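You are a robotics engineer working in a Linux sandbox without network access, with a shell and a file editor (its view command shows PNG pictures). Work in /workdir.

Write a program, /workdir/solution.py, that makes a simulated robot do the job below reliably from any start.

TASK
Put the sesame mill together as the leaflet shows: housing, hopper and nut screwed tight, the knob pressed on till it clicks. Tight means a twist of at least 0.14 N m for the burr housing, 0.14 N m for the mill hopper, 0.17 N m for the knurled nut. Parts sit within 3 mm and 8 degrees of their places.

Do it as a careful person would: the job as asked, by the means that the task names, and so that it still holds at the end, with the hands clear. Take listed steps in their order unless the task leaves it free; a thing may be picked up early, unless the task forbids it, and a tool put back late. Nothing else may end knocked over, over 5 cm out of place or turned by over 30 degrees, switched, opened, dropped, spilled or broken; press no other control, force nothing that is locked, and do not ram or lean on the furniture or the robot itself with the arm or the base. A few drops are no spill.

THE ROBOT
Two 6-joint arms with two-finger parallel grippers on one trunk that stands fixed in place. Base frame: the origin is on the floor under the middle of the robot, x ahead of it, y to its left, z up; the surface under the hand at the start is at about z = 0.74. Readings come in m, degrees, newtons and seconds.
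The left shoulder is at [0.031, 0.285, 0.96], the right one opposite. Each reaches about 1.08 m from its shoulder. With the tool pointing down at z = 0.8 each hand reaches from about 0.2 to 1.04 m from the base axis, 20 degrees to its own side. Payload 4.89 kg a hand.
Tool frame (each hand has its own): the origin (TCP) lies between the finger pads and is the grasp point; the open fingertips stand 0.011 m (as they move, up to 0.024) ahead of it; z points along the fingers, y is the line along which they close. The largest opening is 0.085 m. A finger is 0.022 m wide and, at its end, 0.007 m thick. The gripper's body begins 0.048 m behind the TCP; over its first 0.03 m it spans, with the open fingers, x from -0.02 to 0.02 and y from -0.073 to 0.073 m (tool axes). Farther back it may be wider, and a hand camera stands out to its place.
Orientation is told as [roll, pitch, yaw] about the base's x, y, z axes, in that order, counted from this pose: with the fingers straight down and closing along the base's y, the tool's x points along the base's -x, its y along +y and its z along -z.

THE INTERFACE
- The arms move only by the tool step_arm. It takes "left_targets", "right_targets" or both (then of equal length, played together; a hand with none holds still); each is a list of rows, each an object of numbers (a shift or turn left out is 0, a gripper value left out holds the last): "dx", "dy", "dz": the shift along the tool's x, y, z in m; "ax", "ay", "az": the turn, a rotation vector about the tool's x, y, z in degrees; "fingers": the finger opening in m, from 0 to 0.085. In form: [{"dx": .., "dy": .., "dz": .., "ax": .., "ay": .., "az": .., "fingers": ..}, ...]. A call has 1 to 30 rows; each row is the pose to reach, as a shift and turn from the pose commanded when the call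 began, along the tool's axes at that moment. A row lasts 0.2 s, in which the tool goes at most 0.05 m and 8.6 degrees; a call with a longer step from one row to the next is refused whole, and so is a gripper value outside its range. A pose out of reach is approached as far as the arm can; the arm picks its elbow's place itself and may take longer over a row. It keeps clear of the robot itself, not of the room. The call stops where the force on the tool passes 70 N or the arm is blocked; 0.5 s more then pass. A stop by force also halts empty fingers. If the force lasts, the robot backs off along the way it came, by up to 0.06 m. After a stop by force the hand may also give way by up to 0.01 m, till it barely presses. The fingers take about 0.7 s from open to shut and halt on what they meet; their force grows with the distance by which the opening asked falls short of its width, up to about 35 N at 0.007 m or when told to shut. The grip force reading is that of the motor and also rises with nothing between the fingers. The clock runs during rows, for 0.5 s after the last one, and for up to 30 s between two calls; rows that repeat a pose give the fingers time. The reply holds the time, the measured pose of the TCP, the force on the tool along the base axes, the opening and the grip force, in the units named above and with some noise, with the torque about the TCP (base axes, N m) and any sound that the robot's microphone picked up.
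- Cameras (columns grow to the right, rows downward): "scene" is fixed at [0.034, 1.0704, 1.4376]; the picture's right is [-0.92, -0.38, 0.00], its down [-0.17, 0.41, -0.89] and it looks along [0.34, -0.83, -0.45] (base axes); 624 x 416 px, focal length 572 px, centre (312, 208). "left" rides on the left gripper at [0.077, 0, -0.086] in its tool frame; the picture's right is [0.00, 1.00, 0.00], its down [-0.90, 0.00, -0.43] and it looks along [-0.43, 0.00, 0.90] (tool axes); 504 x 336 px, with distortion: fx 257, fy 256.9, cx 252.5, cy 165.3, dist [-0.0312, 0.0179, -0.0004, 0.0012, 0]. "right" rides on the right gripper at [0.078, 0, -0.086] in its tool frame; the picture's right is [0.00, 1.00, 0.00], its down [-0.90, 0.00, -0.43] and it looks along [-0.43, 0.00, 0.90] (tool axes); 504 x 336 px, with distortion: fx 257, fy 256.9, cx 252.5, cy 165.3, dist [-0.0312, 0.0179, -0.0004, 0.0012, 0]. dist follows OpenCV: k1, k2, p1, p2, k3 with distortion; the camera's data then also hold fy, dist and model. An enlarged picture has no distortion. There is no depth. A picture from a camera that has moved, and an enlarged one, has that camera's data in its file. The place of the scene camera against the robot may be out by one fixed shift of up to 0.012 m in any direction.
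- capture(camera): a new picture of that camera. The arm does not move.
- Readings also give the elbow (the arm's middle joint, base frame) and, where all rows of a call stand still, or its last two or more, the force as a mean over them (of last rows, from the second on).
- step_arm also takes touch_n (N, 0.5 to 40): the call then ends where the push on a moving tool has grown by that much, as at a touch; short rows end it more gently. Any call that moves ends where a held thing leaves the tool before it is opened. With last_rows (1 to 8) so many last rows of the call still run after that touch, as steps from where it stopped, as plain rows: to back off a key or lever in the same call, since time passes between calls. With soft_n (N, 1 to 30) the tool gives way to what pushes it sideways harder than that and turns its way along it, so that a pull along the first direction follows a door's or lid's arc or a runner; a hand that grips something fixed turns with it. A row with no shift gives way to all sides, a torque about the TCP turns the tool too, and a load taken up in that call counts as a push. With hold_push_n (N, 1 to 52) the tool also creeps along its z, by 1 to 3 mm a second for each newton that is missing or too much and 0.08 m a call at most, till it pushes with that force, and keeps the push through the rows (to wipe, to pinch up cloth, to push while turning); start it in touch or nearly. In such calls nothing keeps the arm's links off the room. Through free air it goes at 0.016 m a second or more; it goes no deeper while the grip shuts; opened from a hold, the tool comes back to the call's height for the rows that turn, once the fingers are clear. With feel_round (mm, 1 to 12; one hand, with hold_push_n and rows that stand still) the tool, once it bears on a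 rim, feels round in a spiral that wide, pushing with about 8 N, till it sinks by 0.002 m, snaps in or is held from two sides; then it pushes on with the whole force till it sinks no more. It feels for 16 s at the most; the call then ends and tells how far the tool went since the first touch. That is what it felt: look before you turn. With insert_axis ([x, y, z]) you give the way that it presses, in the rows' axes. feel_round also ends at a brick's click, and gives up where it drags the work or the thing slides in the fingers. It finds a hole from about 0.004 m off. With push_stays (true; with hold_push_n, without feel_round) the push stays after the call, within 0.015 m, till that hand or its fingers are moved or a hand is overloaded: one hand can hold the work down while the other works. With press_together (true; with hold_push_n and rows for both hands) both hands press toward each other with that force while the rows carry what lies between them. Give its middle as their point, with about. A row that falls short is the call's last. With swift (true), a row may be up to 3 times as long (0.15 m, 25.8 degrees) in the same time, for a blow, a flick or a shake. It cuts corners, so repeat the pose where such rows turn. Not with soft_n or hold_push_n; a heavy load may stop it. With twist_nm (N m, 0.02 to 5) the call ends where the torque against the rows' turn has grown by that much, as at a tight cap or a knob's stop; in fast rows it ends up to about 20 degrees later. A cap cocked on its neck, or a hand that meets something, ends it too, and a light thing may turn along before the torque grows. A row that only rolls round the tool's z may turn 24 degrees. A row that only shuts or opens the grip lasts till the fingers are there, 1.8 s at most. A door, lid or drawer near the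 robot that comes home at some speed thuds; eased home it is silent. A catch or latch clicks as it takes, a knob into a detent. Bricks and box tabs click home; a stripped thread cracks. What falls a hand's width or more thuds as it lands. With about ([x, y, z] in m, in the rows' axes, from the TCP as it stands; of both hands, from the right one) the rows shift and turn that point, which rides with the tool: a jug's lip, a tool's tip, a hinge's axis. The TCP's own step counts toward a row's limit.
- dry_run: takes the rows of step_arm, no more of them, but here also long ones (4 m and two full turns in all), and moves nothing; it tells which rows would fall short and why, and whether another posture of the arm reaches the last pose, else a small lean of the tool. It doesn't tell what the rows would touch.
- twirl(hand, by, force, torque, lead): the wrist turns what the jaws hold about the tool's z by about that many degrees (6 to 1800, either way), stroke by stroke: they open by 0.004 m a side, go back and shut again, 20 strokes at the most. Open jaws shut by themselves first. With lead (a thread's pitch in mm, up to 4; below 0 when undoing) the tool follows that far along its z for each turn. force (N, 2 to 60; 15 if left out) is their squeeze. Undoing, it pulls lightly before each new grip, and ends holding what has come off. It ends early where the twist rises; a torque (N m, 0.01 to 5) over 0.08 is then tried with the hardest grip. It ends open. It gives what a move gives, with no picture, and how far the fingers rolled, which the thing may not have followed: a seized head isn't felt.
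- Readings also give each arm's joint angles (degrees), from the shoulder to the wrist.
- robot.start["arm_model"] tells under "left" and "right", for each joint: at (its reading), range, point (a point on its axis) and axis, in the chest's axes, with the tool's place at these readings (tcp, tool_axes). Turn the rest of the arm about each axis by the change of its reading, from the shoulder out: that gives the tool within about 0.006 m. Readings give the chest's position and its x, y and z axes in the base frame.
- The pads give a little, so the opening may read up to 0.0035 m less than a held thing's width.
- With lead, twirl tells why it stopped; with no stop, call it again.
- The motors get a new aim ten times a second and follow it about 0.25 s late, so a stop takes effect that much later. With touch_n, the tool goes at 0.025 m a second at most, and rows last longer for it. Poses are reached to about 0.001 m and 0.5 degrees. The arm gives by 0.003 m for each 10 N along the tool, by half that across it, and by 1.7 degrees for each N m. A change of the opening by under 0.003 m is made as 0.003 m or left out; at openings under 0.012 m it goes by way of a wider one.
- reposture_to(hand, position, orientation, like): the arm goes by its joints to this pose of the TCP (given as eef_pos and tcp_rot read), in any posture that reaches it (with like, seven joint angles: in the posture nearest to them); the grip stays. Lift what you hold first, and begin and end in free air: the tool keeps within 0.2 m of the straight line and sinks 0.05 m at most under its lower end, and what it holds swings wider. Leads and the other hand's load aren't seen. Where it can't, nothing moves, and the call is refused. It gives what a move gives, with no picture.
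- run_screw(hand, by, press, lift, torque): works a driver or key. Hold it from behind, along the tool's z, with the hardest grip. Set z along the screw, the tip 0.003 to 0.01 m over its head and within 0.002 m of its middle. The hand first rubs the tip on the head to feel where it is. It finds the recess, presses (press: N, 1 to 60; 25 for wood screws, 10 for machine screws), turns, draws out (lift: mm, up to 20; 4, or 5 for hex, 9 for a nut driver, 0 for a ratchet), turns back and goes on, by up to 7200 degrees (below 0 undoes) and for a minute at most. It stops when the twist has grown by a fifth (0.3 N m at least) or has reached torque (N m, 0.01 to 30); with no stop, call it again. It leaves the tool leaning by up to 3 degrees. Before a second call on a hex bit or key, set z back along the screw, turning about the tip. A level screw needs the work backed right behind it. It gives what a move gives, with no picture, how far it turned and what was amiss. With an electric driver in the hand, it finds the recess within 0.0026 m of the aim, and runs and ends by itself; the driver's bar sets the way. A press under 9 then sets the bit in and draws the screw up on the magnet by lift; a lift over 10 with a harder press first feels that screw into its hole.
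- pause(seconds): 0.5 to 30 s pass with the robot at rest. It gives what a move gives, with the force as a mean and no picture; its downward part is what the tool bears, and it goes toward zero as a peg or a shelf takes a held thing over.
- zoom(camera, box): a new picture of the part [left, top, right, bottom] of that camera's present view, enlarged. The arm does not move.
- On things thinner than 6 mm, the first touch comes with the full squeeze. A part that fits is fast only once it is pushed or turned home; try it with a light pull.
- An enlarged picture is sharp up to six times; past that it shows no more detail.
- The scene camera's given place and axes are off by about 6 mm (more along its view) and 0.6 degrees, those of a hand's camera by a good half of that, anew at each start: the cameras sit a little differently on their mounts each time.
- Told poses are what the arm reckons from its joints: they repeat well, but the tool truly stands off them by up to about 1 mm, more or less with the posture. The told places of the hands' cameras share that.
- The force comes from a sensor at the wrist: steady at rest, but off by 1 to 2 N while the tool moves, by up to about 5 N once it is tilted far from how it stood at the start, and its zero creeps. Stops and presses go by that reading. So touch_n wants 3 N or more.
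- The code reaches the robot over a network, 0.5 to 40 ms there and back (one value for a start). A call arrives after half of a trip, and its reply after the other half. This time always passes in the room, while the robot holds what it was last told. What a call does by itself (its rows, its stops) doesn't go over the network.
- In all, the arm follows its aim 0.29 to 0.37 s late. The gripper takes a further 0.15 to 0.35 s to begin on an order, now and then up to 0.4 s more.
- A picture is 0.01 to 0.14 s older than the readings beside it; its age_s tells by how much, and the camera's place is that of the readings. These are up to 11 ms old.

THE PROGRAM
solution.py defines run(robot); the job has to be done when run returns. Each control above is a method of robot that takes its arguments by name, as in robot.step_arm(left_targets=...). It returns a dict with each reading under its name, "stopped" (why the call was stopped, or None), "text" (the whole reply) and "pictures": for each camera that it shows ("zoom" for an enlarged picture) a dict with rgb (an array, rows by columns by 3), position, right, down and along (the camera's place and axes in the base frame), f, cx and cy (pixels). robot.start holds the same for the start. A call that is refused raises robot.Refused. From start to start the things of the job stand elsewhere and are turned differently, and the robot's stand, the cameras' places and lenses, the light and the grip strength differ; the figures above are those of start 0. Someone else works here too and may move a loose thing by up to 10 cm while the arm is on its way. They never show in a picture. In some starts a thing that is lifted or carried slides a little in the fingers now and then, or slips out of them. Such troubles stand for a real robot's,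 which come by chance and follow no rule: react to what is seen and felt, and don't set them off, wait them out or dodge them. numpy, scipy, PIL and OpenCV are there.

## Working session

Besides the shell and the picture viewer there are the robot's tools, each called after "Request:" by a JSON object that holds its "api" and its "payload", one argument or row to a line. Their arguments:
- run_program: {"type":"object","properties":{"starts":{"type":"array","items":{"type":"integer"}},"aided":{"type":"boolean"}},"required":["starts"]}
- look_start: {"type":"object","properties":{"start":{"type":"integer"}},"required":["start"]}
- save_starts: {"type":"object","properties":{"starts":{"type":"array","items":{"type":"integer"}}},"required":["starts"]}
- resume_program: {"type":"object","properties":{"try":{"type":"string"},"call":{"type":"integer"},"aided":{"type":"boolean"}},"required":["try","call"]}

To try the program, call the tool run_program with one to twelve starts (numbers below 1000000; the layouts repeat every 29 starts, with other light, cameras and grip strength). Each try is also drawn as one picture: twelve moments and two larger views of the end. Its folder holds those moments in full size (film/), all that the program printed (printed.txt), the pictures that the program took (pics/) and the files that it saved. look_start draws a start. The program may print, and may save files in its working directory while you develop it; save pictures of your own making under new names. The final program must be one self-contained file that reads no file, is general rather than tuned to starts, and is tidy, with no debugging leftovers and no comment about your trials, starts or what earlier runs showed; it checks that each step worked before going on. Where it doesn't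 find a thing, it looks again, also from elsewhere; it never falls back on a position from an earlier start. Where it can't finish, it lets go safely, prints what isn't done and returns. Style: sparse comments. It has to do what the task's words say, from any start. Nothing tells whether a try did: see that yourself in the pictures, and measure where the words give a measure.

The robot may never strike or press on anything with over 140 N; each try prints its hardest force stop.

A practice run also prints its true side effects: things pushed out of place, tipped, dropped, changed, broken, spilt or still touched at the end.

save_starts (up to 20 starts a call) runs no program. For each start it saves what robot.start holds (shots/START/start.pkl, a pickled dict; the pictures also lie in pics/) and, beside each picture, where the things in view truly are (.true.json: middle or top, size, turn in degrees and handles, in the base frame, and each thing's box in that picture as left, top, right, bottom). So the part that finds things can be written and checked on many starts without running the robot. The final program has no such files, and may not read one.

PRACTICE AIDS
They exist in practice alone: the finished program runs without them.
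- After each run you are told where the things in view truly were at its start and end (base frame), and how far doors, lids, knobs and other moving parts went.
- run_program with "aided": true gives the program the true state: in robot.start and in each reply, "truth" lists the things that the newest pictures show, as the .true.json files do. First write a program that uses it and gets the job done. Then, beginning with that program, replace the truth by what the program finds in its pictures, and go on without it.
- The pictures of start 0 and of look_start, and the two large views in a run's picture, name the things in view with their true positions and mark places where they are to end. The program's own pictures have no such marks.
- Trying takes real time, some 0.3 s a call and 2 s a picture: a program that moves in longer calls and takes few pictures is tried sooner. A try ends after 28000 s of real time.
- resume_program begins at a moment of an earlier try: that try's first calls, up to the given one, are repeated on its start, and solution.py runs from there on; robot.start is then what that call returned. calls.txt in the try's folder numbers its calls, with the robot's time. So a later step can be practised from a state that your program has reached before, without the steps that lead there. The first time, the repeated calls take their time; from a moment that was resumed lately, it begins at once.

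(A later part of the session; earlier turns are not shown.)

```bash
cd /workdir; cat src/job.py
```

```text
ORDER = ['housing', 'shaft', 'cone', 'ring', 'sleeve', 'hopper', 'lid', 'crank', 'nut', 'knob']
ON_SHAFT = 'cone', 'sleeve', 'lid', 'crank', 'nut'
ROUND, FLATS = range(0, 360, 15), range(0, 360, 60)
# width, height of the fingertips over the part's foot (mm), directions in which the jaws may close
GRIPS = {
    'cup': (59, 24, ROUND), 'housing': (58, 11, ROUND), 'shaft': (7, 72, FLATS), 'cone': (18, 15, FLATS),
    'ring': (40.8, 18, ROUND), 'sleeve': (15, 25, ROUND), 'hopper': (58, 30, ROUND), 'lid': (58, 8.5, ROUND),
    'crank': (19, 3, (90,)), 'nut': (24, 3.5, ROUND), 'knob': (24, 12, ROUND)}
# height of each part's foot in the finished mill (mm)
SEATS = {
    'cup': 0, 'housing': 38.2, 'shaft': 39.2, 'cone': 53, 'ring': 52.4, 'sleeve': 77.8, 'hopper': 60.6, 'lid': 103.7,
    'crank': 123.4, 'nut': 135.2, 'knob': 127}
# pitch, and height over the seat at which the thread begins (mm)
THREADS = {'housing': (3, 4.6), 'hopper': (3, 4.6), 'nut': (1, 6.6)}
# how far short a part may seem to stop and still have entered (mm)
MARGINS = {'housing': 2.2, 'hopper': 2.2, 'nut': 2.6, 'shaft': 7, 'knob': 8}
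# the part that a keyed part has to be turned to, and the angle between the ways it fits
MATES = {'cone': ('shaft', 60), 'crank': ('shaft', 60), 'ring': ('housing', 180)}
# the block, peg and rests on which parts are kept: middle in the part's frame, half sizes
STANDS = {
    'shaft': ((0, 0, 0.005), (0.018, 0.006)), 'cone': ((0, 0, 0.007), (0.004, 0.007)),
    'crank': ((0.034, 0, -0.005), (0.04, 0.019, 0.005))}
# for standing a part up: the hand's angle to the part's axis, and its roll
SLANTS = (58, 180), (54, 180), (50, 180), (25, 0), (30, 0), (35, 0)


def level_frame(T):
    """The pose of a lying part, turned about its axis till its x points down."""
    return pose(T[:3, 3], posture(tilt_of(T), np.degrees(np.arctan2(T[1, 2], T[0, 2]))))


def width_of(name):
    return GRIPS[name][0] * MM


def span_of(name, T):
    """The most that may come between the jaws; a lying part is gripped wherever it can be."""
    return 2 * np.hypot(*points_of(name, np.eye(4))[:, :2].T).max() if lies(T) and name != 'crank' else width_of(name)


class Handling(Search):
    """Picking parts up and setting them down."""

    def __init__(self, robot):
        super().__init__(robot)
        self.origins = {}
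        self.blocked = []

    def merit(self, hand, G, opening, name):
        """How freely the open hand comes in to a part; below 0 where it does not."""
        poses, balls = [G, backed(G, 0.02), backed(G, 0.05)], hull(opening)
        floor, side = (self.room(hand, poses, balls, solids) / MM for solids in (self.floors(), self.things(name)))
        tried = sum(np.linalg.norm(G[:3, 3] - B[:3, 3]) < 0.01 and abs(G[:3, 1] @ B[:3, 1]) > 0.8 for B in self.blocked)
        slack = min(hand.links.slack(T) for T in poses)
        ease = min(floor, side) if min(floor, side) < 0.5 else 2 * min(floor, 3) + min(side, 8) + min(slack, 20) / 5
        return ease - 12 * tried - 3 * np.clip(8 - slack, 0, 6)

    def grasps(self, name, slant=0):
        _, height, directions = GRIPS[name]
        fingertips = self.parts[name] @ pose((0, 0, height * MM + 0.011 * abs(np.sin(np.radians(slant)))))
        return [backed(fingertips @ pose(axes=facing(direction - 90, slant)), tip(width_of(name))) for direction in directions]

    def choose(self, hand, name, grasps, fade=0.0):
        """Merit, pose and opening of the best grasp; each counts less than the one before by fade."""
        span = span_of(name, self.parts[name])
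        costs = [angle(G[:3, 0], DOWN[:, 0]) / 180 + fade * k for k, G in enumerate(grasps)]
        return best_of((self.merit(hand, G, span + spare, name) * (0.9 + spare * 6) - cost, G, span + spare)
                       for G, cost in zip(grasps, costs) for spare in (0.018, 0.01))

    def depth(self, name, held, opening):
        """How far the hand backs off till its fingertips are clear of the part."""
        return tip(opening) - points_of(name, held)[:, 2].min() + 0.009

    def take(self, hand, name, G, opening):
        self.blocked.append(G)
        self.upset.add(name)
        above = backed(G, self.depth(name, inv(G) @ self.parts[name], opening))
        self.travel(hand, above, opening)
        hand.settle(above)
        hand.follow([G], touch_n=4, rest=1)
        if np.linalg.norm(hand.now[:3, 3] - G[:3, 3]) < 0.002:
            hand.settle(G)
            hand.grip(0)
        print('[%d] gripped' % COUNT[0], name, hand.opening, 'merit %.1f' % (self.merit(hand, G, opening, name) + 12), ptxt(hand.now @ pose(axes=DOWN)))  # DEV
        if not width_of(name) - 0.003 < hand.opening < span_of(name, self.parts[name]) + 0.003:
            hand.grip(max(opening, hand.opening + 0.008))
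            hand.follow([above], pace=0.5)
            raise Failure(f'the {name} was not gripped')
        self.blocked.pop()
        hand.part, hand.held, hand.width = name, inv(hand.now) @ self.parts.pop(name), hand.opening
        hand.follow([shifted(hand.aim, UP * 0.025)], pace=0.5, rest=1)

    def let_go(self, hand):
        hand.ease()
        name, hand.part = hand.part, None
        self.parts[name] = hand.load
        hand.grip(hand.width + 0.012)
        hand.aim = hand.now
        hand.follow([backed(hand.aim, self.depth(name, hand.held, hand.opening))], pace=0.5)

    def inspect(self, hand):
        """Whether the part shows in the fingers; measures how it sits there, as it may have slid down or swung round the grip."""
        shape, before = SHAPES[hand.part], hand.held
        shot = hand.shoot(middle_of(hand.part, hand.load), shape.reach + 0.008)
        axes, down = shot.tool[:3, :3], -shot.tool[2, :3] * [1, 0, 1]
        grip = apply(inv(before), UP * (tip(hand.opening) - 0.006))
        lopsided = hand.part == 'crank' or angle(before[:3, 2], -UP) > 10
        slips = (shot.tool @ shifted(before @ pose(grip, spin(before[1, :3], swing)) @ pose(-grip), down * drop * MM)
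                 for drop in (-3, 0, 2, 4, 7, 10) for swing in ((-8, 0, 8) if lopsided else (0,)))
        tried = sorted(slips, key=lambda T: -match(shape, T, [shot], True, blur=4))
        slack = [0.4, 0.5, 1, 0.5, 4 if lopsided else 0.5, 3]
        poses = [fit(shape, T, [shot], slack, True, frame=axes, pivot=grip) for T in tried[:6]]
        poses.append(fit(shape, shot.tool @ before, [shot], [0.06, 0.3, 0.06, 0.1, 0.1, 2], True, frame=axes))

        def merit(T):
            moved = (apply(inv(shot.tool) @ T, grip * lopsided) - apply(before, grip * lopsided)) / MM
            drop, swing = max(moved @ down, 0), angle(T[:3, 2] @ axes, before[:3, 2])
            return match(shape, T, [shot], True) - 0.01 * (drop + swing) - 0.04 * np.linalg.norm(moved - drop * down)

        T = max(poses, key=merit)
        quality = match(shape, T, [shot], True)
        note('held', hand.part, [shot], T, '%s match %.2f %s -> %s kept %.2f' % ('kept' if np.linalg.norm((inv(shot.tool) @ T - before)[[0, 2], 3]) < 0.0015 else 'SLID', quality, ptxt(pose(axes=DOWN) @ hand.held), ptxt(pose(axes=DOWN) @ inv(shot.tool) @ T), match(shape, poses[-1], [shot], True)))  # DEV
        if quality > 0.25:
            hand.held = inv(shot.tool) @ T
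        return quality > 0.25

    def set_down(self, hand, rest):
        """Lowers the held part to a resting pose and lets go."""
        self.travel(hand, shifted(rest @ inv(hand.held), UP * 0.02))
        self.inspect(hand)
        goal = rest @ inv(hand.held)
        hand.follow([shifted(goal, UP * 0.015)], rest=1)
        hand.follow([shifted(goal, -UP * 0.003)], touch_n=3)
        self.let_go(hand)

    def regrip(self, hand, foot, middle, yaw):
        """Takes a new grip at that yaw on the part whose foot is there, going by way of the middle yaw."""
        name = hand.part
        hand.ease()
        hand.grip(width_of(name) + 0.01)
        hand.aim = hand.now
        place = foot + UP * (GRIPS[name][1] * MM + tip(width_of(name)))
        hand.follow([pose(place, facing(a)) for a in np.linspace(middle + wrap(hand.yaw - middle), yaw, 3)], rest=1)
        hand.grip(0)
        hand.held = inv(hand.now) @ pose(foot)
        if abs(hand.opening - width_of(name)) > 0.004:
            raise Failure(f'the grip on the {name} was lost')

    def free_spots(self, hand, name):
        """Level places near a part, well inside the table, with room to take it from above; the nearest first."""
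        radius, middle = SHAPES[name].radius, middle_of(name, self.parts[name])
        spots = []
        for far in (0, 0.03, 0.06, 0.09, 0.13):
            for spot in (middle + spin(UP, heading) @ [far, 0, 0] for heading in range(0, 360 if far else 1, 30)):
                levels = self.levels(spot, radius + 0.01)
                spot = np.r_[spot[:2], levels[0]]
                gap = min(solid.distance(spot[None] + UP * 0.01)[0] for solid in self.things(name)) - radius
                inside = self.on_table(spot, 0.05 + radius)
                if len(levels) == 1 and hand.links.slack(pose(spot + UP * 0.03, DOWN)) > 6 and (inside or not far):
                    spots.append((far + 4 * max(0.03 - gap, 0) + 0.07 * (not inside), spot))
        return [spot for _, spot in sorted(spots, key=lambda entry: entry[0])]

    def side_grasps(self, name, frame, slant, flip):
        """Grasps that come in along the frame's x at that angle to the part's axis, and reach past it; the deepest first."""
        height, (sine, cosine) = SHAPES[name].height, posture(slant, 0)[[0, 2], 2]
        along = 0.011 * sine + max(height / 2 - 0.009, 0.011 if name == 'cone' else 0.0025)
        fingertips = pose((-0.011 * abs(cosine), 0, along if slant < 110 else height - along), facing(0, slant) @ spin(UP, flip))
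        G = backed(fingertips, tip(span_of(name, frame)))
        return [frame @ shifted(G, (past * MM, 0, 0)) for past in (12, 9.5, 8, 6.5, 5, 4, 3, 2.3)]

    def plan(self, hand, name, frame, kinds, rests):
        """The best pair of a grasp and a resting pose for the frame: its merit, the grasp, the opening and the part's pose."""
        plans, T = [(-np.inf, None, None, None)], self.parts[name]
        for ease, G, opening in (self.choose(hand, name, grasps, 0.5 * lies(T)) for grasps in kinds):
            for k, rest in enumerate(rests if ease > -6 else []):
                P = rest @ inv(frame) @ G
                merit = min(ease, self.merit(hand, P, span_of(name, T) + 0.012, name))
                plans.append((merit - angle(G[:3, 0], P[:3, 0]) / 200 - 1.5 * k / len(rests), G, opening, rest @ inv(frame) @ T))
        return best_of(plans)

    def lying_places(self, hand, name, spots):
        """Poses on its side from which a part can be stood up."""
        tilts = [tilt for tilt in TILTS[name] + FALLEN.get(name, ()) if 60 < tilt < 105]
        return [T for spot in spots for T in self.guesses(name, spot, tilts, True)
                if self.merit(hand, self.side_grasps(name, T, *SLANTS[0])[-1], span_of(name, T) + 0.018, name) > 12]

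    def stand_up(self, hand, name):
        """Sets a part that lies or stands awkwardly on its foot in a free place; failing that, lays it where this can be done."""
        T, spots = self.parts[name], self.free_spots(hand, name)[:4]
        upright = [pose(spot, spin(UP, yaw)) for spot in spots for yaw in range(0, 360, 30)]
        if not lies(T):
            plan = self.plan(hand, name, T, [self.grasps(name, slant) for slant in (0, 15, -15, 30, -30)], upright)
        elif tilt_of(T) > 140:
            lying = self.lying_places(hand, name, spots[:2])
            frames = [T @ pose(axes=spin(UP, turn)) for turn in range(0, 360, 45)]
            slants = (130, 0), (140, 0), (130, 180)
            plan = best_of(self.plan(hand, name, F, [self.side_grasps(name, F, *s) for s in slants], lying) for F in frames)
        else:
            # the sleeve may stand on either end
            frames = [level_frame(T), level_frame(reversed_pose(name, T))][:1 + (name == 'sleeve')]
            plan = best_of(self.plan(hand, name, F, [self.side_grasps(name, F, *s) for s in SLANTS], upright) for F in frames)
            if plan[0] < 0:
                kinds = [self.side_grasps(name, frames[0], tilt_of(T) + lean, flip) for lean in (0, 10, -20) for flip in (0, 180)]
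                plan = best_of([plan, self.plan(hand, name, frames[0], kinds, self.lying_places(hand, name, spots))])
        merit, G, opening, rest = plan
        if merit < -6:
            raise Failure(f'the {name} cannot be reached')
        print('stand up', merit, ptxt(G @ pose(axes=DOWN)), ptxt(rest), ptxt(rest @ inv(T) @ G @ pose(axes=DOWN)))  # DEV
        self.origins[name] = rest
        self.take(hand, name, G, opening)
        self.set_down(hand, rest)

    def turn_crank_over(self, hand):
        """Swings the crank over by its hub till the arm hangs down, then draws it back so that the table lifts the arm level."""
        T, steep = self.parts['crank'], pose(UP * 0.018, posture(70, 0))
        places = [pose(spot, spin(UP, yaw)) for spot in self.free_spots(hand, 'crank')[:12] for yaw in range(0, 360, 30)]
        places = [F for F in places if len(self.levels(apply(F, np.array([0.04, 0, 0])), 0.045)) == 1
                  and min(solid.distance(points_of('crank', F)).min() for solid in self.things('crank')) > 0.02]
        kinds = [self.side_grasps('crank', T, slant, flip)[:4] for slant in (122, 128) for flip in (0, 180)]
        merit, G, opening, rest = self.plan(hand, 'crank', T, kinds, [F @ steep for F in places])
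        if merit < -6:
            raise Failure('the crank cannot be reached')
        level, end = rest @ inv(steep), rest @ inv(T) @ G
        print('turn over', merit, ptxt(G @ pose(axes=DOWN)), ptxt(level), ptxt(end @ pose(axes=DOWN)))  # DEV
        way = [shifted(end, level[:3, :3] @ [x, 0, z] * MM) for x, z in ((62, 66), (58, 52), (36, 42), (16, 27), (0, 0))]
        self.take(hand, 'crank', G, opening)
        self.travel(hand, way[0])
        hand.follow(way[1:], pace=0.15, rest=1)
        hand.held = inv(hand.now) @ level
        self.let_go(hand)


class Job(Handling):
    """Putting the mill together on its cup."""

    def __init__(self, robot):
        super().__init__(robot)
        self.mill = ['cup']

    @property
    def axis(self):
        return self.parts['cup'][:3, 3]

    def seat(self, name, yaw=0.0):
        return pose(self.axis + UP * SEATS[name] * MM, spin(UP, yaw))

    def top(self):
        return self.table + max(SEATS[name] * MM + SHAPES[name].height for name in self.mill)

    def others(self, name):
        return [(SHAPES[other], self.parts[other]) for other in self.mill if other != name]

    def fetch(self, name):
        """Picks a part up so that it can be brought in upright; returns the hand."""
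        for _ in range(5):
            self.find([name])
            if name not in self.parts:
                raise Failure(f'the {name} was not found')
            side = -self.parts['crank'][1, 0] if name == 'nut' and not lies(self.parts[name]) else self.parts[name][1, 3]
< truncated lines 262-338 >
... 'crank', [shot], self.parts['crank'])  # DEV

    def place_of(self, name):
        """Where the part's foot comes to rest."""
        if name == 'knob':
            return apply(self.parts['crank'], np.array([PIN, 0, 0.0055]))
        return self.seat(name)[:3, 3]

    def over_place(self, name, T):
        return np.linalg.norm(T[:2, 3] - self.place_of(name)[:2]) < 0.012

    def goal(self, hand, yaw):
        """The tool's pose at about that yaw with the held part in its place."""
        return pose(self.place_of(hand.part), spin(UP, yaw + yaw_of(pose(axes=DOWN) @ hand.held))) @ inv(hand.held)

    def tool_yaw(self, hand):
        """A yaw for the tool at which the held part fits its mate; the crank is to point to the hand that will hold it."""
        name, grip = hand.part, yaw_of(pose(axes=DOWN) @ hand.held)
        if name == 'nut':
            return yaw_of(self.parts['crank'])
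        if name == 'shaft':
            return max(range(-180, 180, 30), key=lambda yaw: self.merit(hand, self.goal(hand, yaw), 0.02, name) - abs(yaw) / 60)
        wanted = wrap(self.crank_heading() - grip) if name == 'crank' else 110 if name in THREADS else 0
        if name in MATES:
            mate, period = MATES[name]
            return wanted + wrap(yaw_of(self.parts[mate]) - grip - wanted, period)
        return wanted

    def crank_heading(self):
        side = -1 if 'nut' in self.parts and self.parts['nut'][1, 3] > 0.15 else 1
        return side * np.interp(self.axis[0], [0.66, 0.8], [95, 135])

    def sight(self, hand):
        """Brings the camera over the part's place, with the part beside it, and measures both."""
        name = hand.part
        for _ in range(3):
            height = self.top() + points_of(name, hand.held)[:, 2].max() + 0.018
            over = pose(np.r_[self.place_of(name)[:2], height], facing(self.tool_yaw(hand)))
            views = (over @ pose(axes=spin(UP, -turn)) @ pose((-0.058, 0, 0)) for turn in (0, 60, -60, 90, -90, 120, -120, 180))
            view = next((view for view in views if self.clear(hand, view)), None)
            if view is None:
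                raise Failure(f'the {hand.name} arm does not reach the mill')
            self.travel(hand, view)
            if self.measure_mill(hand):
                break
            self.find_mill(hand)
        else:
            raise Failure('the mill was not found')
        if name in ON_SHAFT:
            self.measure_shaft(hand)
        if 'crank' in self.mill:
            self.measure_crank(hand)
        if not self.inspect(hand):
            raise Failure(f'the {name} sits askew in the fingers')

    def work_in(self, hand, goal):
        """Eases the ring off the housing's rim into its bore; the mill may slide a little."""
        hand.push(6)
        if hand.now[2, 3] > goal[2, 3] + 0.011:
            hand.push(8, feel_round=2)
        print('[%d] worked in' % COUNT[0], ((hand.now[:3, 3] - goal[:3, 3]) / MM).round(1), hand.force)  # DEV
        self.shift_mill(hand.now[:3, 3] - goal[:3, 3])

    def bring(self, hand):
        """Lowers the held part on to its place, or as near as the shaft's tip lets the hand come."""
        name = hand.part
        start = THREADS[name][1] * MM if name in THREADS else 0
        for _ in range(3):
            self.sight(hand)
            goal = self.goal(hand, self.tool_yaw(hand))
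            lean = self.parts['shaft'][:3, 2] * [0.1, 0.1, 0] if name in ON_SHAFT else 0
            entry = 0.016 if name == 'knob' else self.top() - self.place_of(name)[2]
            palm = self.top() + 0.0015 - (goal[2, 3] + 0.048)
            above = shifted(goal, lean + UP * (entry + 0.005))
            self.travel(hand, above)
            hand.settle(above)
            path = [shifted(goal, lean + UP * (entry - 0.012))] * int(entry > 0.02)
            path.append(shifted(goal, lean * (name == 'nut') + UP * max(palm, start - 0.008)))
            hand.snapped = False
            touched = hand.follow(path, touch_n=5, rest=1)
            print('[%d] lowered' % COUNT[0], name, 'left %.1f' % ((hand.now[2, 3] - goal[2, 3]) / MM), 'palm %.1f' % (palm / MM), bool(touched), hand.force, ((hand.now[:2, 3] - path[-1][:2, 3]) / MM).round(1))  # DEV
            if name == 'ring' and touched and 0.012 < hand.now[2, 3] - goal[2, 3] < 0.018:
                self.work_in(hand, goal)
            entered = hand.now[2, 3] - goal[2, 3] < max(palm, start) + MARGINS.get(name, 3.5) * MM
            if entered and (touched or palm > -0.003) or name == 'knob' and hand.snapped:
                return
            hand.follow([shifted(hand.aim, UP * (above[2, 3] - hand.aim[2, 3]))], pace=0.5)
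        raise Failure(f'the {name} does not go into its place')

    def look_at_seat(self, hand, name):
        """How well a part shows in or just over its place, and its pose there."""
        shape, others = SHAPES[name], self.others(name)
        seat = pose(self.place_of(name), spin(UP, yaw_of(self.parts[name])))
        shot = hand.shoot(middle_of(name, seat), 0.08 if name == 'crank' else shape.reach + 0.012)
        starts = [shifted(seat, UP * up * MM) for up in (0, 2, 4, 6, 8)]
        poses = [fit(shape, T, [shot], [0.2, 0.2, 3, 0.3, 0.3, 3], True, others, (1, 0.6, 0.3)) for T in starts]
        quality, T = best_of((match(shape, T, [shot], True, others), T) for T in poses)
        note('check', name, [shot], T, 'match %.2f up %.1f' % (quality, (T[2, 3] - seat[2, 3]) / MM))  # DEV
        return quality, T

    def sunk(self, name, T):
        return T[2, 3] - self.place_of(name)[2] < 0.0025

    def fell_in(self, hand, name):
        """Whether a part that slipped out has fallen into its place and needs nothing more."""
        if not self.over_place(name, hand.load):
            return False
        self.parts[name] = pose(self.place_of(name), spin(UP, yaw_of(hand.load)))
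        self.travel(hand, self.view_from_above(hand, apply(self.parts[name], UP * SHAPES[name].height), 0.19, 8))
        quality, self.parts[name] = self.look_at_seat(hand, name)
        if quality < 0.35:
            del self.parts[name]
        return quality >= 0.35 and self.sunk(name, self.parts[name]) and name not in (*THREADS, 'knob')

    def done(self, name):
        self.parts[name] = pose(self.place_of(name), spin(UP, yaw_of(self.parts[name])))
        self.mill.append(name)

    def set_in(self, name):
        hand = self.fetch(name)
        self.bring(hand)
        if name == 'crank':
            turn = wrap(self.crank_heading() - yaw_of(hand.load))
            hand.follow([turned(shifted(hand.aim, UP * 0.0005), self.axis, turn)], pace=0.5)
        self.let_go(hand)
        if name in ('cone', 'ring'):
            quality, self.parts[name] = self.look_at_seat(hand, name)
            if quality > 0.25 and not self.sunk(name, self.parts[name]):
                raise Failure(f'the {name} has not sunk to its seat')
        self.done(name)

    def screw_on(self, name):
        """Screws housing or hopper home; the push keeps the cup from turning along."""
        hand = self.fetch(name)
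        self.bring(hand)
        snapshot(self, name + '_on')  # DEV
        self.mill.append(name)
        seat = self.parts[name] = self.seat(name)
        centre, total, tight = hand.load[:2, 3], 0, False
        while total < 900 and not tight:
            if wrap(hand.yaw + 110, 400) < 15 or hand.load[2, 3] < seat[2, 3] - 0.005:
                self.regrip(hand, np.r_[centre, max(hand.load[2, 3], seat[2, 3])], 0, 110)
            push = 10 if total < 400 else 15 if total < 600 else 19
            hand.push(push)
            twist = np.clip(0.18 - hand.torque[2], 0.08, 0.3)
            stopped, gain = hand.roll(hand.yaw + 110, pace=0.7 if total < 400 else 0.38, hold_push_n=push, twist_nm=twist)
            total += max(gain, 10)
            if stopped:
                hand.push(push)
                total += hand.roll(9, pace=0.13, hold_push_n=push, rest=1)[1]
            # fingers that have slid far down would hold the part below as well
            tight = hand.torque[2] > 0.19 and total > 490 and -0.008 < hand.load[2, 3] - seat[2, 3] < 0.003
            print('[%d] stroke' % COUNT[0], round(total), stopped, 'foot %.1f' % ((hand.load[2, 3] - self.seat(name)[2, 3]) / MM), hand.force, hand.torque, hand.opening)  # DEV
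        self.let_go(hand)
        self.parts[name] = seat
        if not tight:
            raise Failure(f'the {name} is not screwed tight')

    def screw_nut(self, name):
        """Screws the nut home while the other hand's fingers stand either side of the crank's arm."""
        hand = self.fetch(name)
        helper = self.other(hand)
        self.bring(hand)
        snapshot(self, 'nut_on')  # DEV
        self.mill.append(name)
        self.parts[name] = self.seat(name)
        middle = yaw_of(self.parts['crank'])
        fork = backed(self.seat('crank', middle) @ pose((0.057, 0, 0), facing(180, 52)), 0.014)
        self.travel(helper, backed(fork, 0.05), 0.04)
        try:
            helper.follow([fork], touch_n=4)
            helper.grip(0.016)
            seat, (pitch, start), total, stopped = self.place_of(name), THREADS[name], 0, False
            first = next(a for a in range(75, 0, -5) if hand.links.slack(pose(hand.now[:3, 3], facing(middle + a))) > 6 or a == 5)
            while total < 2800 and not (stopped and total > 2400):
                if wrap(hand.yaw - middle + 75, 400) < 15:
                    self.regrip(hand, seat + UP * max(start - pitch * total / 360, 0) * MM, middle, middle + first)
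                stopped, gain = hand.roll(wrap(hand.yaw - middle) + 75, twist_nm=np.clip(0.2 - hand.torque[2], 0.1, 0.3))
                total += max(gain, 15)
                print('[%d] stroke' % COUNT[0], round(total), stopped, 'foot %.1f' % ((hand.load[2, 3] - self.seat('nut')[2, 3]) / MM), hand.force, hand.torque, hand.opening)  # DEV
            twists = []
            # the pads slip on the knurl at about twice the twist asked for; short strokes keep the nut between them
            while len(twists) < 36 and sum(twist > 0.195 for twist in twists) < 4:
                for yaw in (first, -15, first - 30):
                    self.regrip(hand, seat, middle, middle + yaw)
                    for _ in range(3):
                        hand.roll(12, pace=0.15, rest=1)
                        twists.append(hand.torque[2])
            print('[%d] twists' % COUNT[0], np.array(twists))  # DEV
            self.let_go(hand)
        finally:
            helper.grip(0.04)
            helper.follow([backed(fork, 0.05)], pace=0.5)
        self.parts[name] = self.seat(name)
        self.park(helper)
        if max(twists) < 0.185:
            raise Failure('the nut is not screwed tight')

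    def press_knob(self, name):
        """Sets the knob on the crank's pin and presses on its top with both fingertips till it clicks."""
        hand = self.fetch(name)
        self.bring(hand)
        snapshot(self, 'knob_on')  # DEV
        self.let_go(hand)
        hand.grip(0.013)
        heading = yaw_of(self.parts['crank'])
        above = pose(np.r_[self.parts[name][:2, 3], hand.aim[2, 3]], facing(heading - 90 * np.sign(heading)))
        hand.follow([above], rest=1)
        hand.settle(above)
        touched = hand.follow([shifted(above, -UP * 0.016)], touch_n=4)
        for force in (14, 24, 34, 44):
            if touched and not hand.snapped:
                hand.push(force, 5)
                print('[%d] press' % COUNT[0], force, hand.force, ptxt(hand.now @ pose(axes=DOWN)), hand.snapped)  # DEV
        hand.ease()
        hand.follow([above], 0.04, pace=0.5)
        if not touched:
            del self.parts[name]
            raise Failure('the knob has fallen off its pin')
        self.mill.append(name)
        if not hand.snapped:
            raise Failure('the knob did not click')

    def free_hands(self):
        """Puts back what is held; a part that is on the mill is only let go."""
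        for hand in self.hands:
            try:
                if hand.part in self.mill:
                    self.let_go(hand)
                elif hand.part:
                    self.set_down(hand, self.origins[hand.part])
            except Dropped as trouble:
                print(f'On the way back {trouble}.')

    def draw_near(self):
        """Brings a cup that stands at the edge of the arms' reach a little nearer."""
        if min(hand.links.slack(pose(self.axis + UP * 0.19, DOWN)) for hand in self.hands) < 15:
            self.set_down(self.fetch('cup'), shifted(self.origins['cup'], -0.04 * unit(self.origins['cup'][:3, 3] * [1, 1, 0])))
            self.parts['cup'] = pose((*self.axis[:2], self.table))

    def prepare(self):
        for _ in range(3):
            self.find(['cup'])
            if 'cup' not in self.parts:
                break
            try:
                for hand in self.hands:
                    if not hand.misfit.any():
                        self.calibrate(hand)
                self.find(ORDER)
                return self.draw_near()
            except Failure as trouble:
                print(f'Again: {trouble}.')
                del self.parts['cup']
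        raise Failure('the cup was not found')

    def start_afresh(self):
        """Searches for all loose parts anew, as one may have been moved or taken for another."""
        loose = [name for name in ORDER if name not in self.mill]
        self.parts = {name: self.parts[name] for name in self.mill}
        self.blocked.clear()
        self.find(loose)

    def fit_part(self, name):
        steps = {'housing': self.screw_on, 'hopper': self.screw_on, 'nut': self.screw_nut, 'knob': self.press_knob}
        for attempt in range(8):
            try:
                return steps.get(name, self.set_in)(name)
            except Failure as trouble:
                self.upset.add(name)
                self.free_hands()
                if name in self.mill or attempt == 7:
                    raise
                if isinstance(trouble, Dropped) and self.fell_in(trouble.hand, name):
                    return self.done(name)
                print(f'Again: {trouble}.')
                if attempt in (2, 5):
                    self.start_afresh()


def run(robot):
    job = Job(robot)
    left = list(ORDER)
    left = resume(job, left)  # DEV
    try:
        job.prepare = (lambda: None) if job.boards else job.prepare  # DEV
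        job.prepare()
        del job.prepare  # DEV
        while left:
            snapshot(job, 'pre_' + left[0])  # DEV
            job.fit_part(left[0])
            left.pop(0)
        print('The mill is put together.')
    except (Failure, robot.Refused) as trouble:
        print(f'Not finished: {trouble}. Not done: {", ".join(left)}.')
    for hand in job.hands * 2:
        try:
            job.park(hand)
        except (Failure, robot.Refused) as trouble:
            print(f'Not parked: {trouble}.')
```

```bash
cd /workdir; sed -n 255,345p src/job.py; cat src/hand.py
```

```text
    def fetch(self, name):
        """Picks a part up so that it can be brought in upright; returns the hand."""
        for _ in range(5):
            self.find([name])
            if name not in self.parts:
                raise Failure(f'the {name} was not found')
            side = -self.parts['crank'][1, 0] if name == 'nut' and not lies(self.parts[name]) else self.parts[name][1, 3]
            hand = self.left if side > 0 else self.right
            self.park(self.other(hand))
            loose = name == 'cup' or not self.over_place(name, self.parts[name])
            if loose:
                self.locate(hand, name)
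                if name in STANDS and name not in self.origins:
                    self.fixtures.append(Solid(self.parts[name] @ pose(STANDS[name][0]), *STANDS[name][1]))
                self.origins[name] = self.parts[name]
            T, kinds = self.parts[name], [self.grasps(name)]
            # the shaft cannot be stood on the table, so it is brought in with the hand aslant
            if name == 'shaft' and lies(T):
                frames = [level_frame(T) @ pose(UP * along) for along in (0, 0.012, 0.025)]
                kinds = [self.side_grasps(name, frame, *slant) for frame in frames for slant in SLANTS]
            merit, G, opening = best_of(self.choose(hand, name, grasps, 2.1 * lies(T)) for grasps in kinds)
            if name == 'shaft' or not lies(T) and (merit > 0 or not loose):
                self.take(hand, name, G, opening)
                return hand
            if name == 'crank' and tilt_of(T) > 140:
                self.turn_crank_over(hand)
            else:
                self.stand_up(hand, name)
        raise Failure(f'the {name} does not stay upright')

    def shift_mill(self, by):
        for name in self.mill:
            self.parts[name] = shifted(self.parts[name], by * [1, 1, 0])

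    def widest(self):
        return next(name for name in ('lid', 'hopper', 'housing', 'cup') if name in self.mill)

    def measure_mill(self, hand):
        """Whether the mill shows near its known place, which is then corrected."""
        name = self.widest()
        shape, T = SHAPES[name], self.parts[name]
        shot = hand.shoot(apply(T, UP * shape.height), 0.04)
        self.shift_mill(slide(shape, T, [shot], 0.01, others=self.others(name))[1][:3, 3] - T[:3, 3])
        start, others = self.parts[name], self.others(name)
        found = fit(shape, start, [shot], [2, 2, 0.05, 0.05, 0.05, 0.1], others=others)
        if shape.period and 'ring' not in self.mill:
            found = find_key(shape, found, [shot], others)
            found = fit(shape, found, [shot], [1, 1, 0.05, 0.05, 0.05, 3], True, others, (0.7, 0.4, 0.3))
        note('mill', name, [shot], found, 'match %.2f' % match(shape, found, [shot], others=others))  # DEV
        self.shift_mill(found[:3, 3] - start[:3, 3])
        self.parts[name] = self.seat(name, yaw_of(found))
        return match(shape, found, [shot], others=others) > 0.35

    def find_mill(self, hand):
        name = self.widest()
        shape, T = SHAPES[name], self.parts[name]
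        self.travel(hand, self.view_from_above(hand, np.r_[self.axis[:2], self.top()], 0.3, 22))
        shot = hand.shoot(T[:3, 3], 0.17)
        found = slide(shape, T, [shot], 0.13, 0.002, others=self.others(name))[1]
        note('find', name, [shot], found)  # DEV
        self.shift_mill(found[:3, 3] - T[:3, 3])

    def measure_shaft(self, hand):
        shape = SHAPES['tip']
        T = self.seat('shaft', yaw_of(self.parts['shaft']))
        foot = T[:3, 3]
        shot = hand.shoot(apply(T, UP * shape.height), 0.012)
        T = slide(shape, T, [shot], 0.007, 0.25 * MM)[1]
        T = fit(shape, T, [shot], [1, 1, 0.1, 0.05, 0.05, 0.1], spreads=(0.5, 0.3, 0.2))
        T = fit(shape, find_key(shape, T, [shot]), [shot], [1, 1, 0.1, 0.05, 0.05, 5], True, spreads=(0.3, 0.2, 0.15))
        note('shaft', 'tip', [shot], T, 'match %.2f' % match(shape, T, [shot], True))  # DEV
        lean = np.cross(UP, unit(apply(T, UP * shape.height) - foot))
        self.parts['shaft'] = pose(foot, spin(lean, 180 / np.pi) @ spin(UP, yaw_of(T)))

    def measure_crank(self, hand):
        """The crank's direction, and how far it droops on the shaft till the nut holds it."""
        shape, others = SHAPES['crank'], self.others('crank')
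        shot = hand.shoot(apply(self.parts['crank'], np.array([PIN / 2, 0, 0])), 0.05)
        droops, play = ((1.2,), 0.1) if 'nut' in self.mill else ((0, 6), 1)
        tried = [self.seat('crank') @ pose(axes=posture(droop, heading)) for heading in range(0, 360, 3) for droop in droops]
        tried.sort(key=lambda T: -match(shape, T, [shot], True, others, 4, 260))
        poses = [fit(shape, T, [shot], [1.5, 1.5, 0.1, 0.3 * play, play, 3], True, others, frame=T[:3, :3]) for T in tried[:4]]
        self.parts['crank'] = max(poses, key=lambda T: match(shape, T, [shot], True, others, least=260))
        note('crank', 'crank', [shot], self.parts['crank'])  # DEV

    def place_of(self, name):
        """Where the part's foot comes to rest."""
        if name == 'knob':
            return apply(self.parts['crank'], np.array([PIN, 0, 0.0055]))
        return self.seat(name)[:3, 3]



class Failure(Exception):
    """A step that did not work."""


class Dropped(Failure):
    """The held part has left the fingers."""

    def __init__(self, hand, name):
        super().__init__(f'the {name} slipped out')
        self.hand = hand


class Hand:
    """One arm with its gripper and camera."""

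    def __init__(self, robot, name):
        self.robot, self.name = robot, name
        self.side = 1 if name == 'left' else -1
        self.links = Linkage(robot.start['arm_model'][name], np.array(robot.start['chest position']))
        self.sag = 0.0
        self.read(robot.start)
        self.aim = self.now
        picture = robot.start['pictures'][name]
        self.mount = inv(self.now) @ pose(picture['position'], camera_axes(picture))
        self.lens = picture['f'], np.array([picture['cx'], picture['cy']]), np.array(picture['rgb'].shape[1::-1])
        self.misfit = np.zeros(6)
        self.part, self.held, self.width = None, np.eye(4), 0.0
        self.snapped = False

    def read(self, reply):
        keys = 'eef_pos', 'tcp_rot', 'wrist_force', 'torque', 'gripper_width'
        position, turns, self.force, self.torque, opening = (np.array(reply[f'{self.name}_{key}'], float) for key in keys)
        self.now = pose(position - UP * self.sag, Rotation.from_euler('xyz', turns, degrees=True).as_matrix() @ DOWN)
        self.opening = float(opening)

    @property
    def yaw(self):
        return yaw_of(self.now @ pose(axes=DOWN))

    @property
    def load(self):
        return self.now @ self.held

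    def follow(self, path, fingers=None, pace=1.0, rest=0, **options):
        """Moves through the poses; returns why it was stopped, or None."""
        steps, A = [], self.aim
        for B in path:
            turn = turn_of(A[:3, :3].T @ B[:3, :3])
            most = 22 if np.hypot(*turn[:2]) < 1e-3 and np.allclose(A[:3, 3], B[:3, 3], atol=1e-6) else 8.4
            n = int(max(np.linalg.norm(B[:3, 3] - A[:3, 3]) / 0.045, np.linalg.norm(turn) / most) / pace) + 1
            steps += [between(A, B, (k + 1) / n) for k in range(n)]
            A = B
        steps += [A] * rest
        for first in range(0, len(steps), 30):
            rows = []
            for B in steps[first:first + 30]:
                step = inv(self.aim) @ B
                values = np.r_[step[:3, 3], turn_of(step[:3, :3])].round(7)
                rows.append(dict(zip(('dx', 'dy', 'dz', 'ax', 'ay', 'az'), values.tolist())))
                if fingers is not None:
                    rows[-1]['fingers'] = float(np.clip(fingers, 0, 0.085))
            reply = self.robot.step_arm(**{f'{self.name}_targets': rows}, **options)
            self.read(reply)
            sounds = [line for line in reply['text'].splitlines() if line.startswith('heard')]
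            self.snapped |= any('snap' in line or 'click' in line for line in sounds)
            stopped = reply['stopped']
            astray = stopped or 'hold_push_n' in options or np.linalg.norm(self.now[:3, 3] - B[:3, 3]) > 0.004
            self.aim = self.now if astray else B
            if stopped and self.part and 'left the tool' in stopped:
                self.read(self.robot.pause(seconds=1))
            if self.part and fingers is None and self.opening < self.width - 0.005:
                name, self.part = self.part, None
                self.grip(self.width + 0.012)
                raise Dropped(self, name)
            if stopped:
                return stopped
        return None

    def grip(self, opening):
        self.follow([self.aim], opening)

    def push(self, force, rows=3, **options):
        self.follow([self.aim] * rows, hold_push_n=force, **options)

    def roll(self, degrees, **options):
        """Turns clockwise about the tool's axis; returns whether the twist stopped it, and how far it got."""
        before = self.yaw
        stopped = self.follow([self.aim @ pose(axes=spin(UP, a)) for a in (degrees / 2, degrees)], **options)
        return bool(stopped), (before - self.yaw + 30) % 360 - 30

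    def ease(self):
        """Takes off a push, whose aim lies deeper than the tool by the arm's give."""
        if self.force[2] > 4:
            self.follow([backed(self.aim, self.force[2] * 0.45 * MM)], rest=1)
            self.aim = self.now

    def settle(self, B):
        """Takes out most of the small error that a move leaves."""
        error = inv(self.now) @ B
        if np.linalg.norm(error[:3, 3]) > 0.3 * MM or np.linalg.norm(turn_of(error[:3, :3])) > 0.3:
            self.aim = between(B, self.now, 0.75)
            self.follow([B], rest=1)
        self.aim = B

    def camera(self, tool):
        return tool @ self.mount @ pose(self.misfit[:3], spin(self.misfit[3:], 180 / np.pi))

    def viewpoint(self, point, axes, distance, above=18):
        """The tool pose with these axes from which the point shows that many degrees above the picture's middle."""
        camera = self.camera(pose(axes=axes))
        ray = camera[:3, :3] @ [0, -np.sin(np.radians(above)), np.cos(np.radians(above))]
        return pose(point - distance * ray - camera[:3, 3], axes)

    def shoot(self, point=None, radius=None):
        """A whole picture, or an enlarged one of a ball round the point."""
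        if point is None:
            picture = self.robot.capture(camera=self.name)['pictures'][self.name]
        else:
            f, centre, size = self.lens
            q = apply(inv(self.camera(self.now)), point)
            half = np.clip(f * radius * np.linalg.norm(q) / q[2] ** 2, size[1] / 12, size[1] / 2.2) * size / size[1]
            middle = np.clip(centre + f * q[:2] / max(q[2], 0.01), half, size - half)
            box = np.round(np.r_[middle - half, middle + half]).astype(int).tolist()
            picture = self.robot.zoom(camera=self.name, box=box)['pictures']['zoom']
        tool = pose(self.now[:3, 3], camera_axes(picture) @ self.mount[:3, :3].T)
        return Shot(picture, self.camera(tool), tool, self.opening)


def camera_axes(picture):
    return Rotation.from_matrix(np.column_stack([picture['right'], picture['down'], picture['along']])).as_matrix()


def facing(yaw=0.0, pitch=0.0):
    """Tool axes: pointing down, pitched toward the camera's side by so many degrees, then turned about the vertical."""
    return spin(UP, yaw) @ spin([0, 1, 0], -pitch) @ DOWN
```

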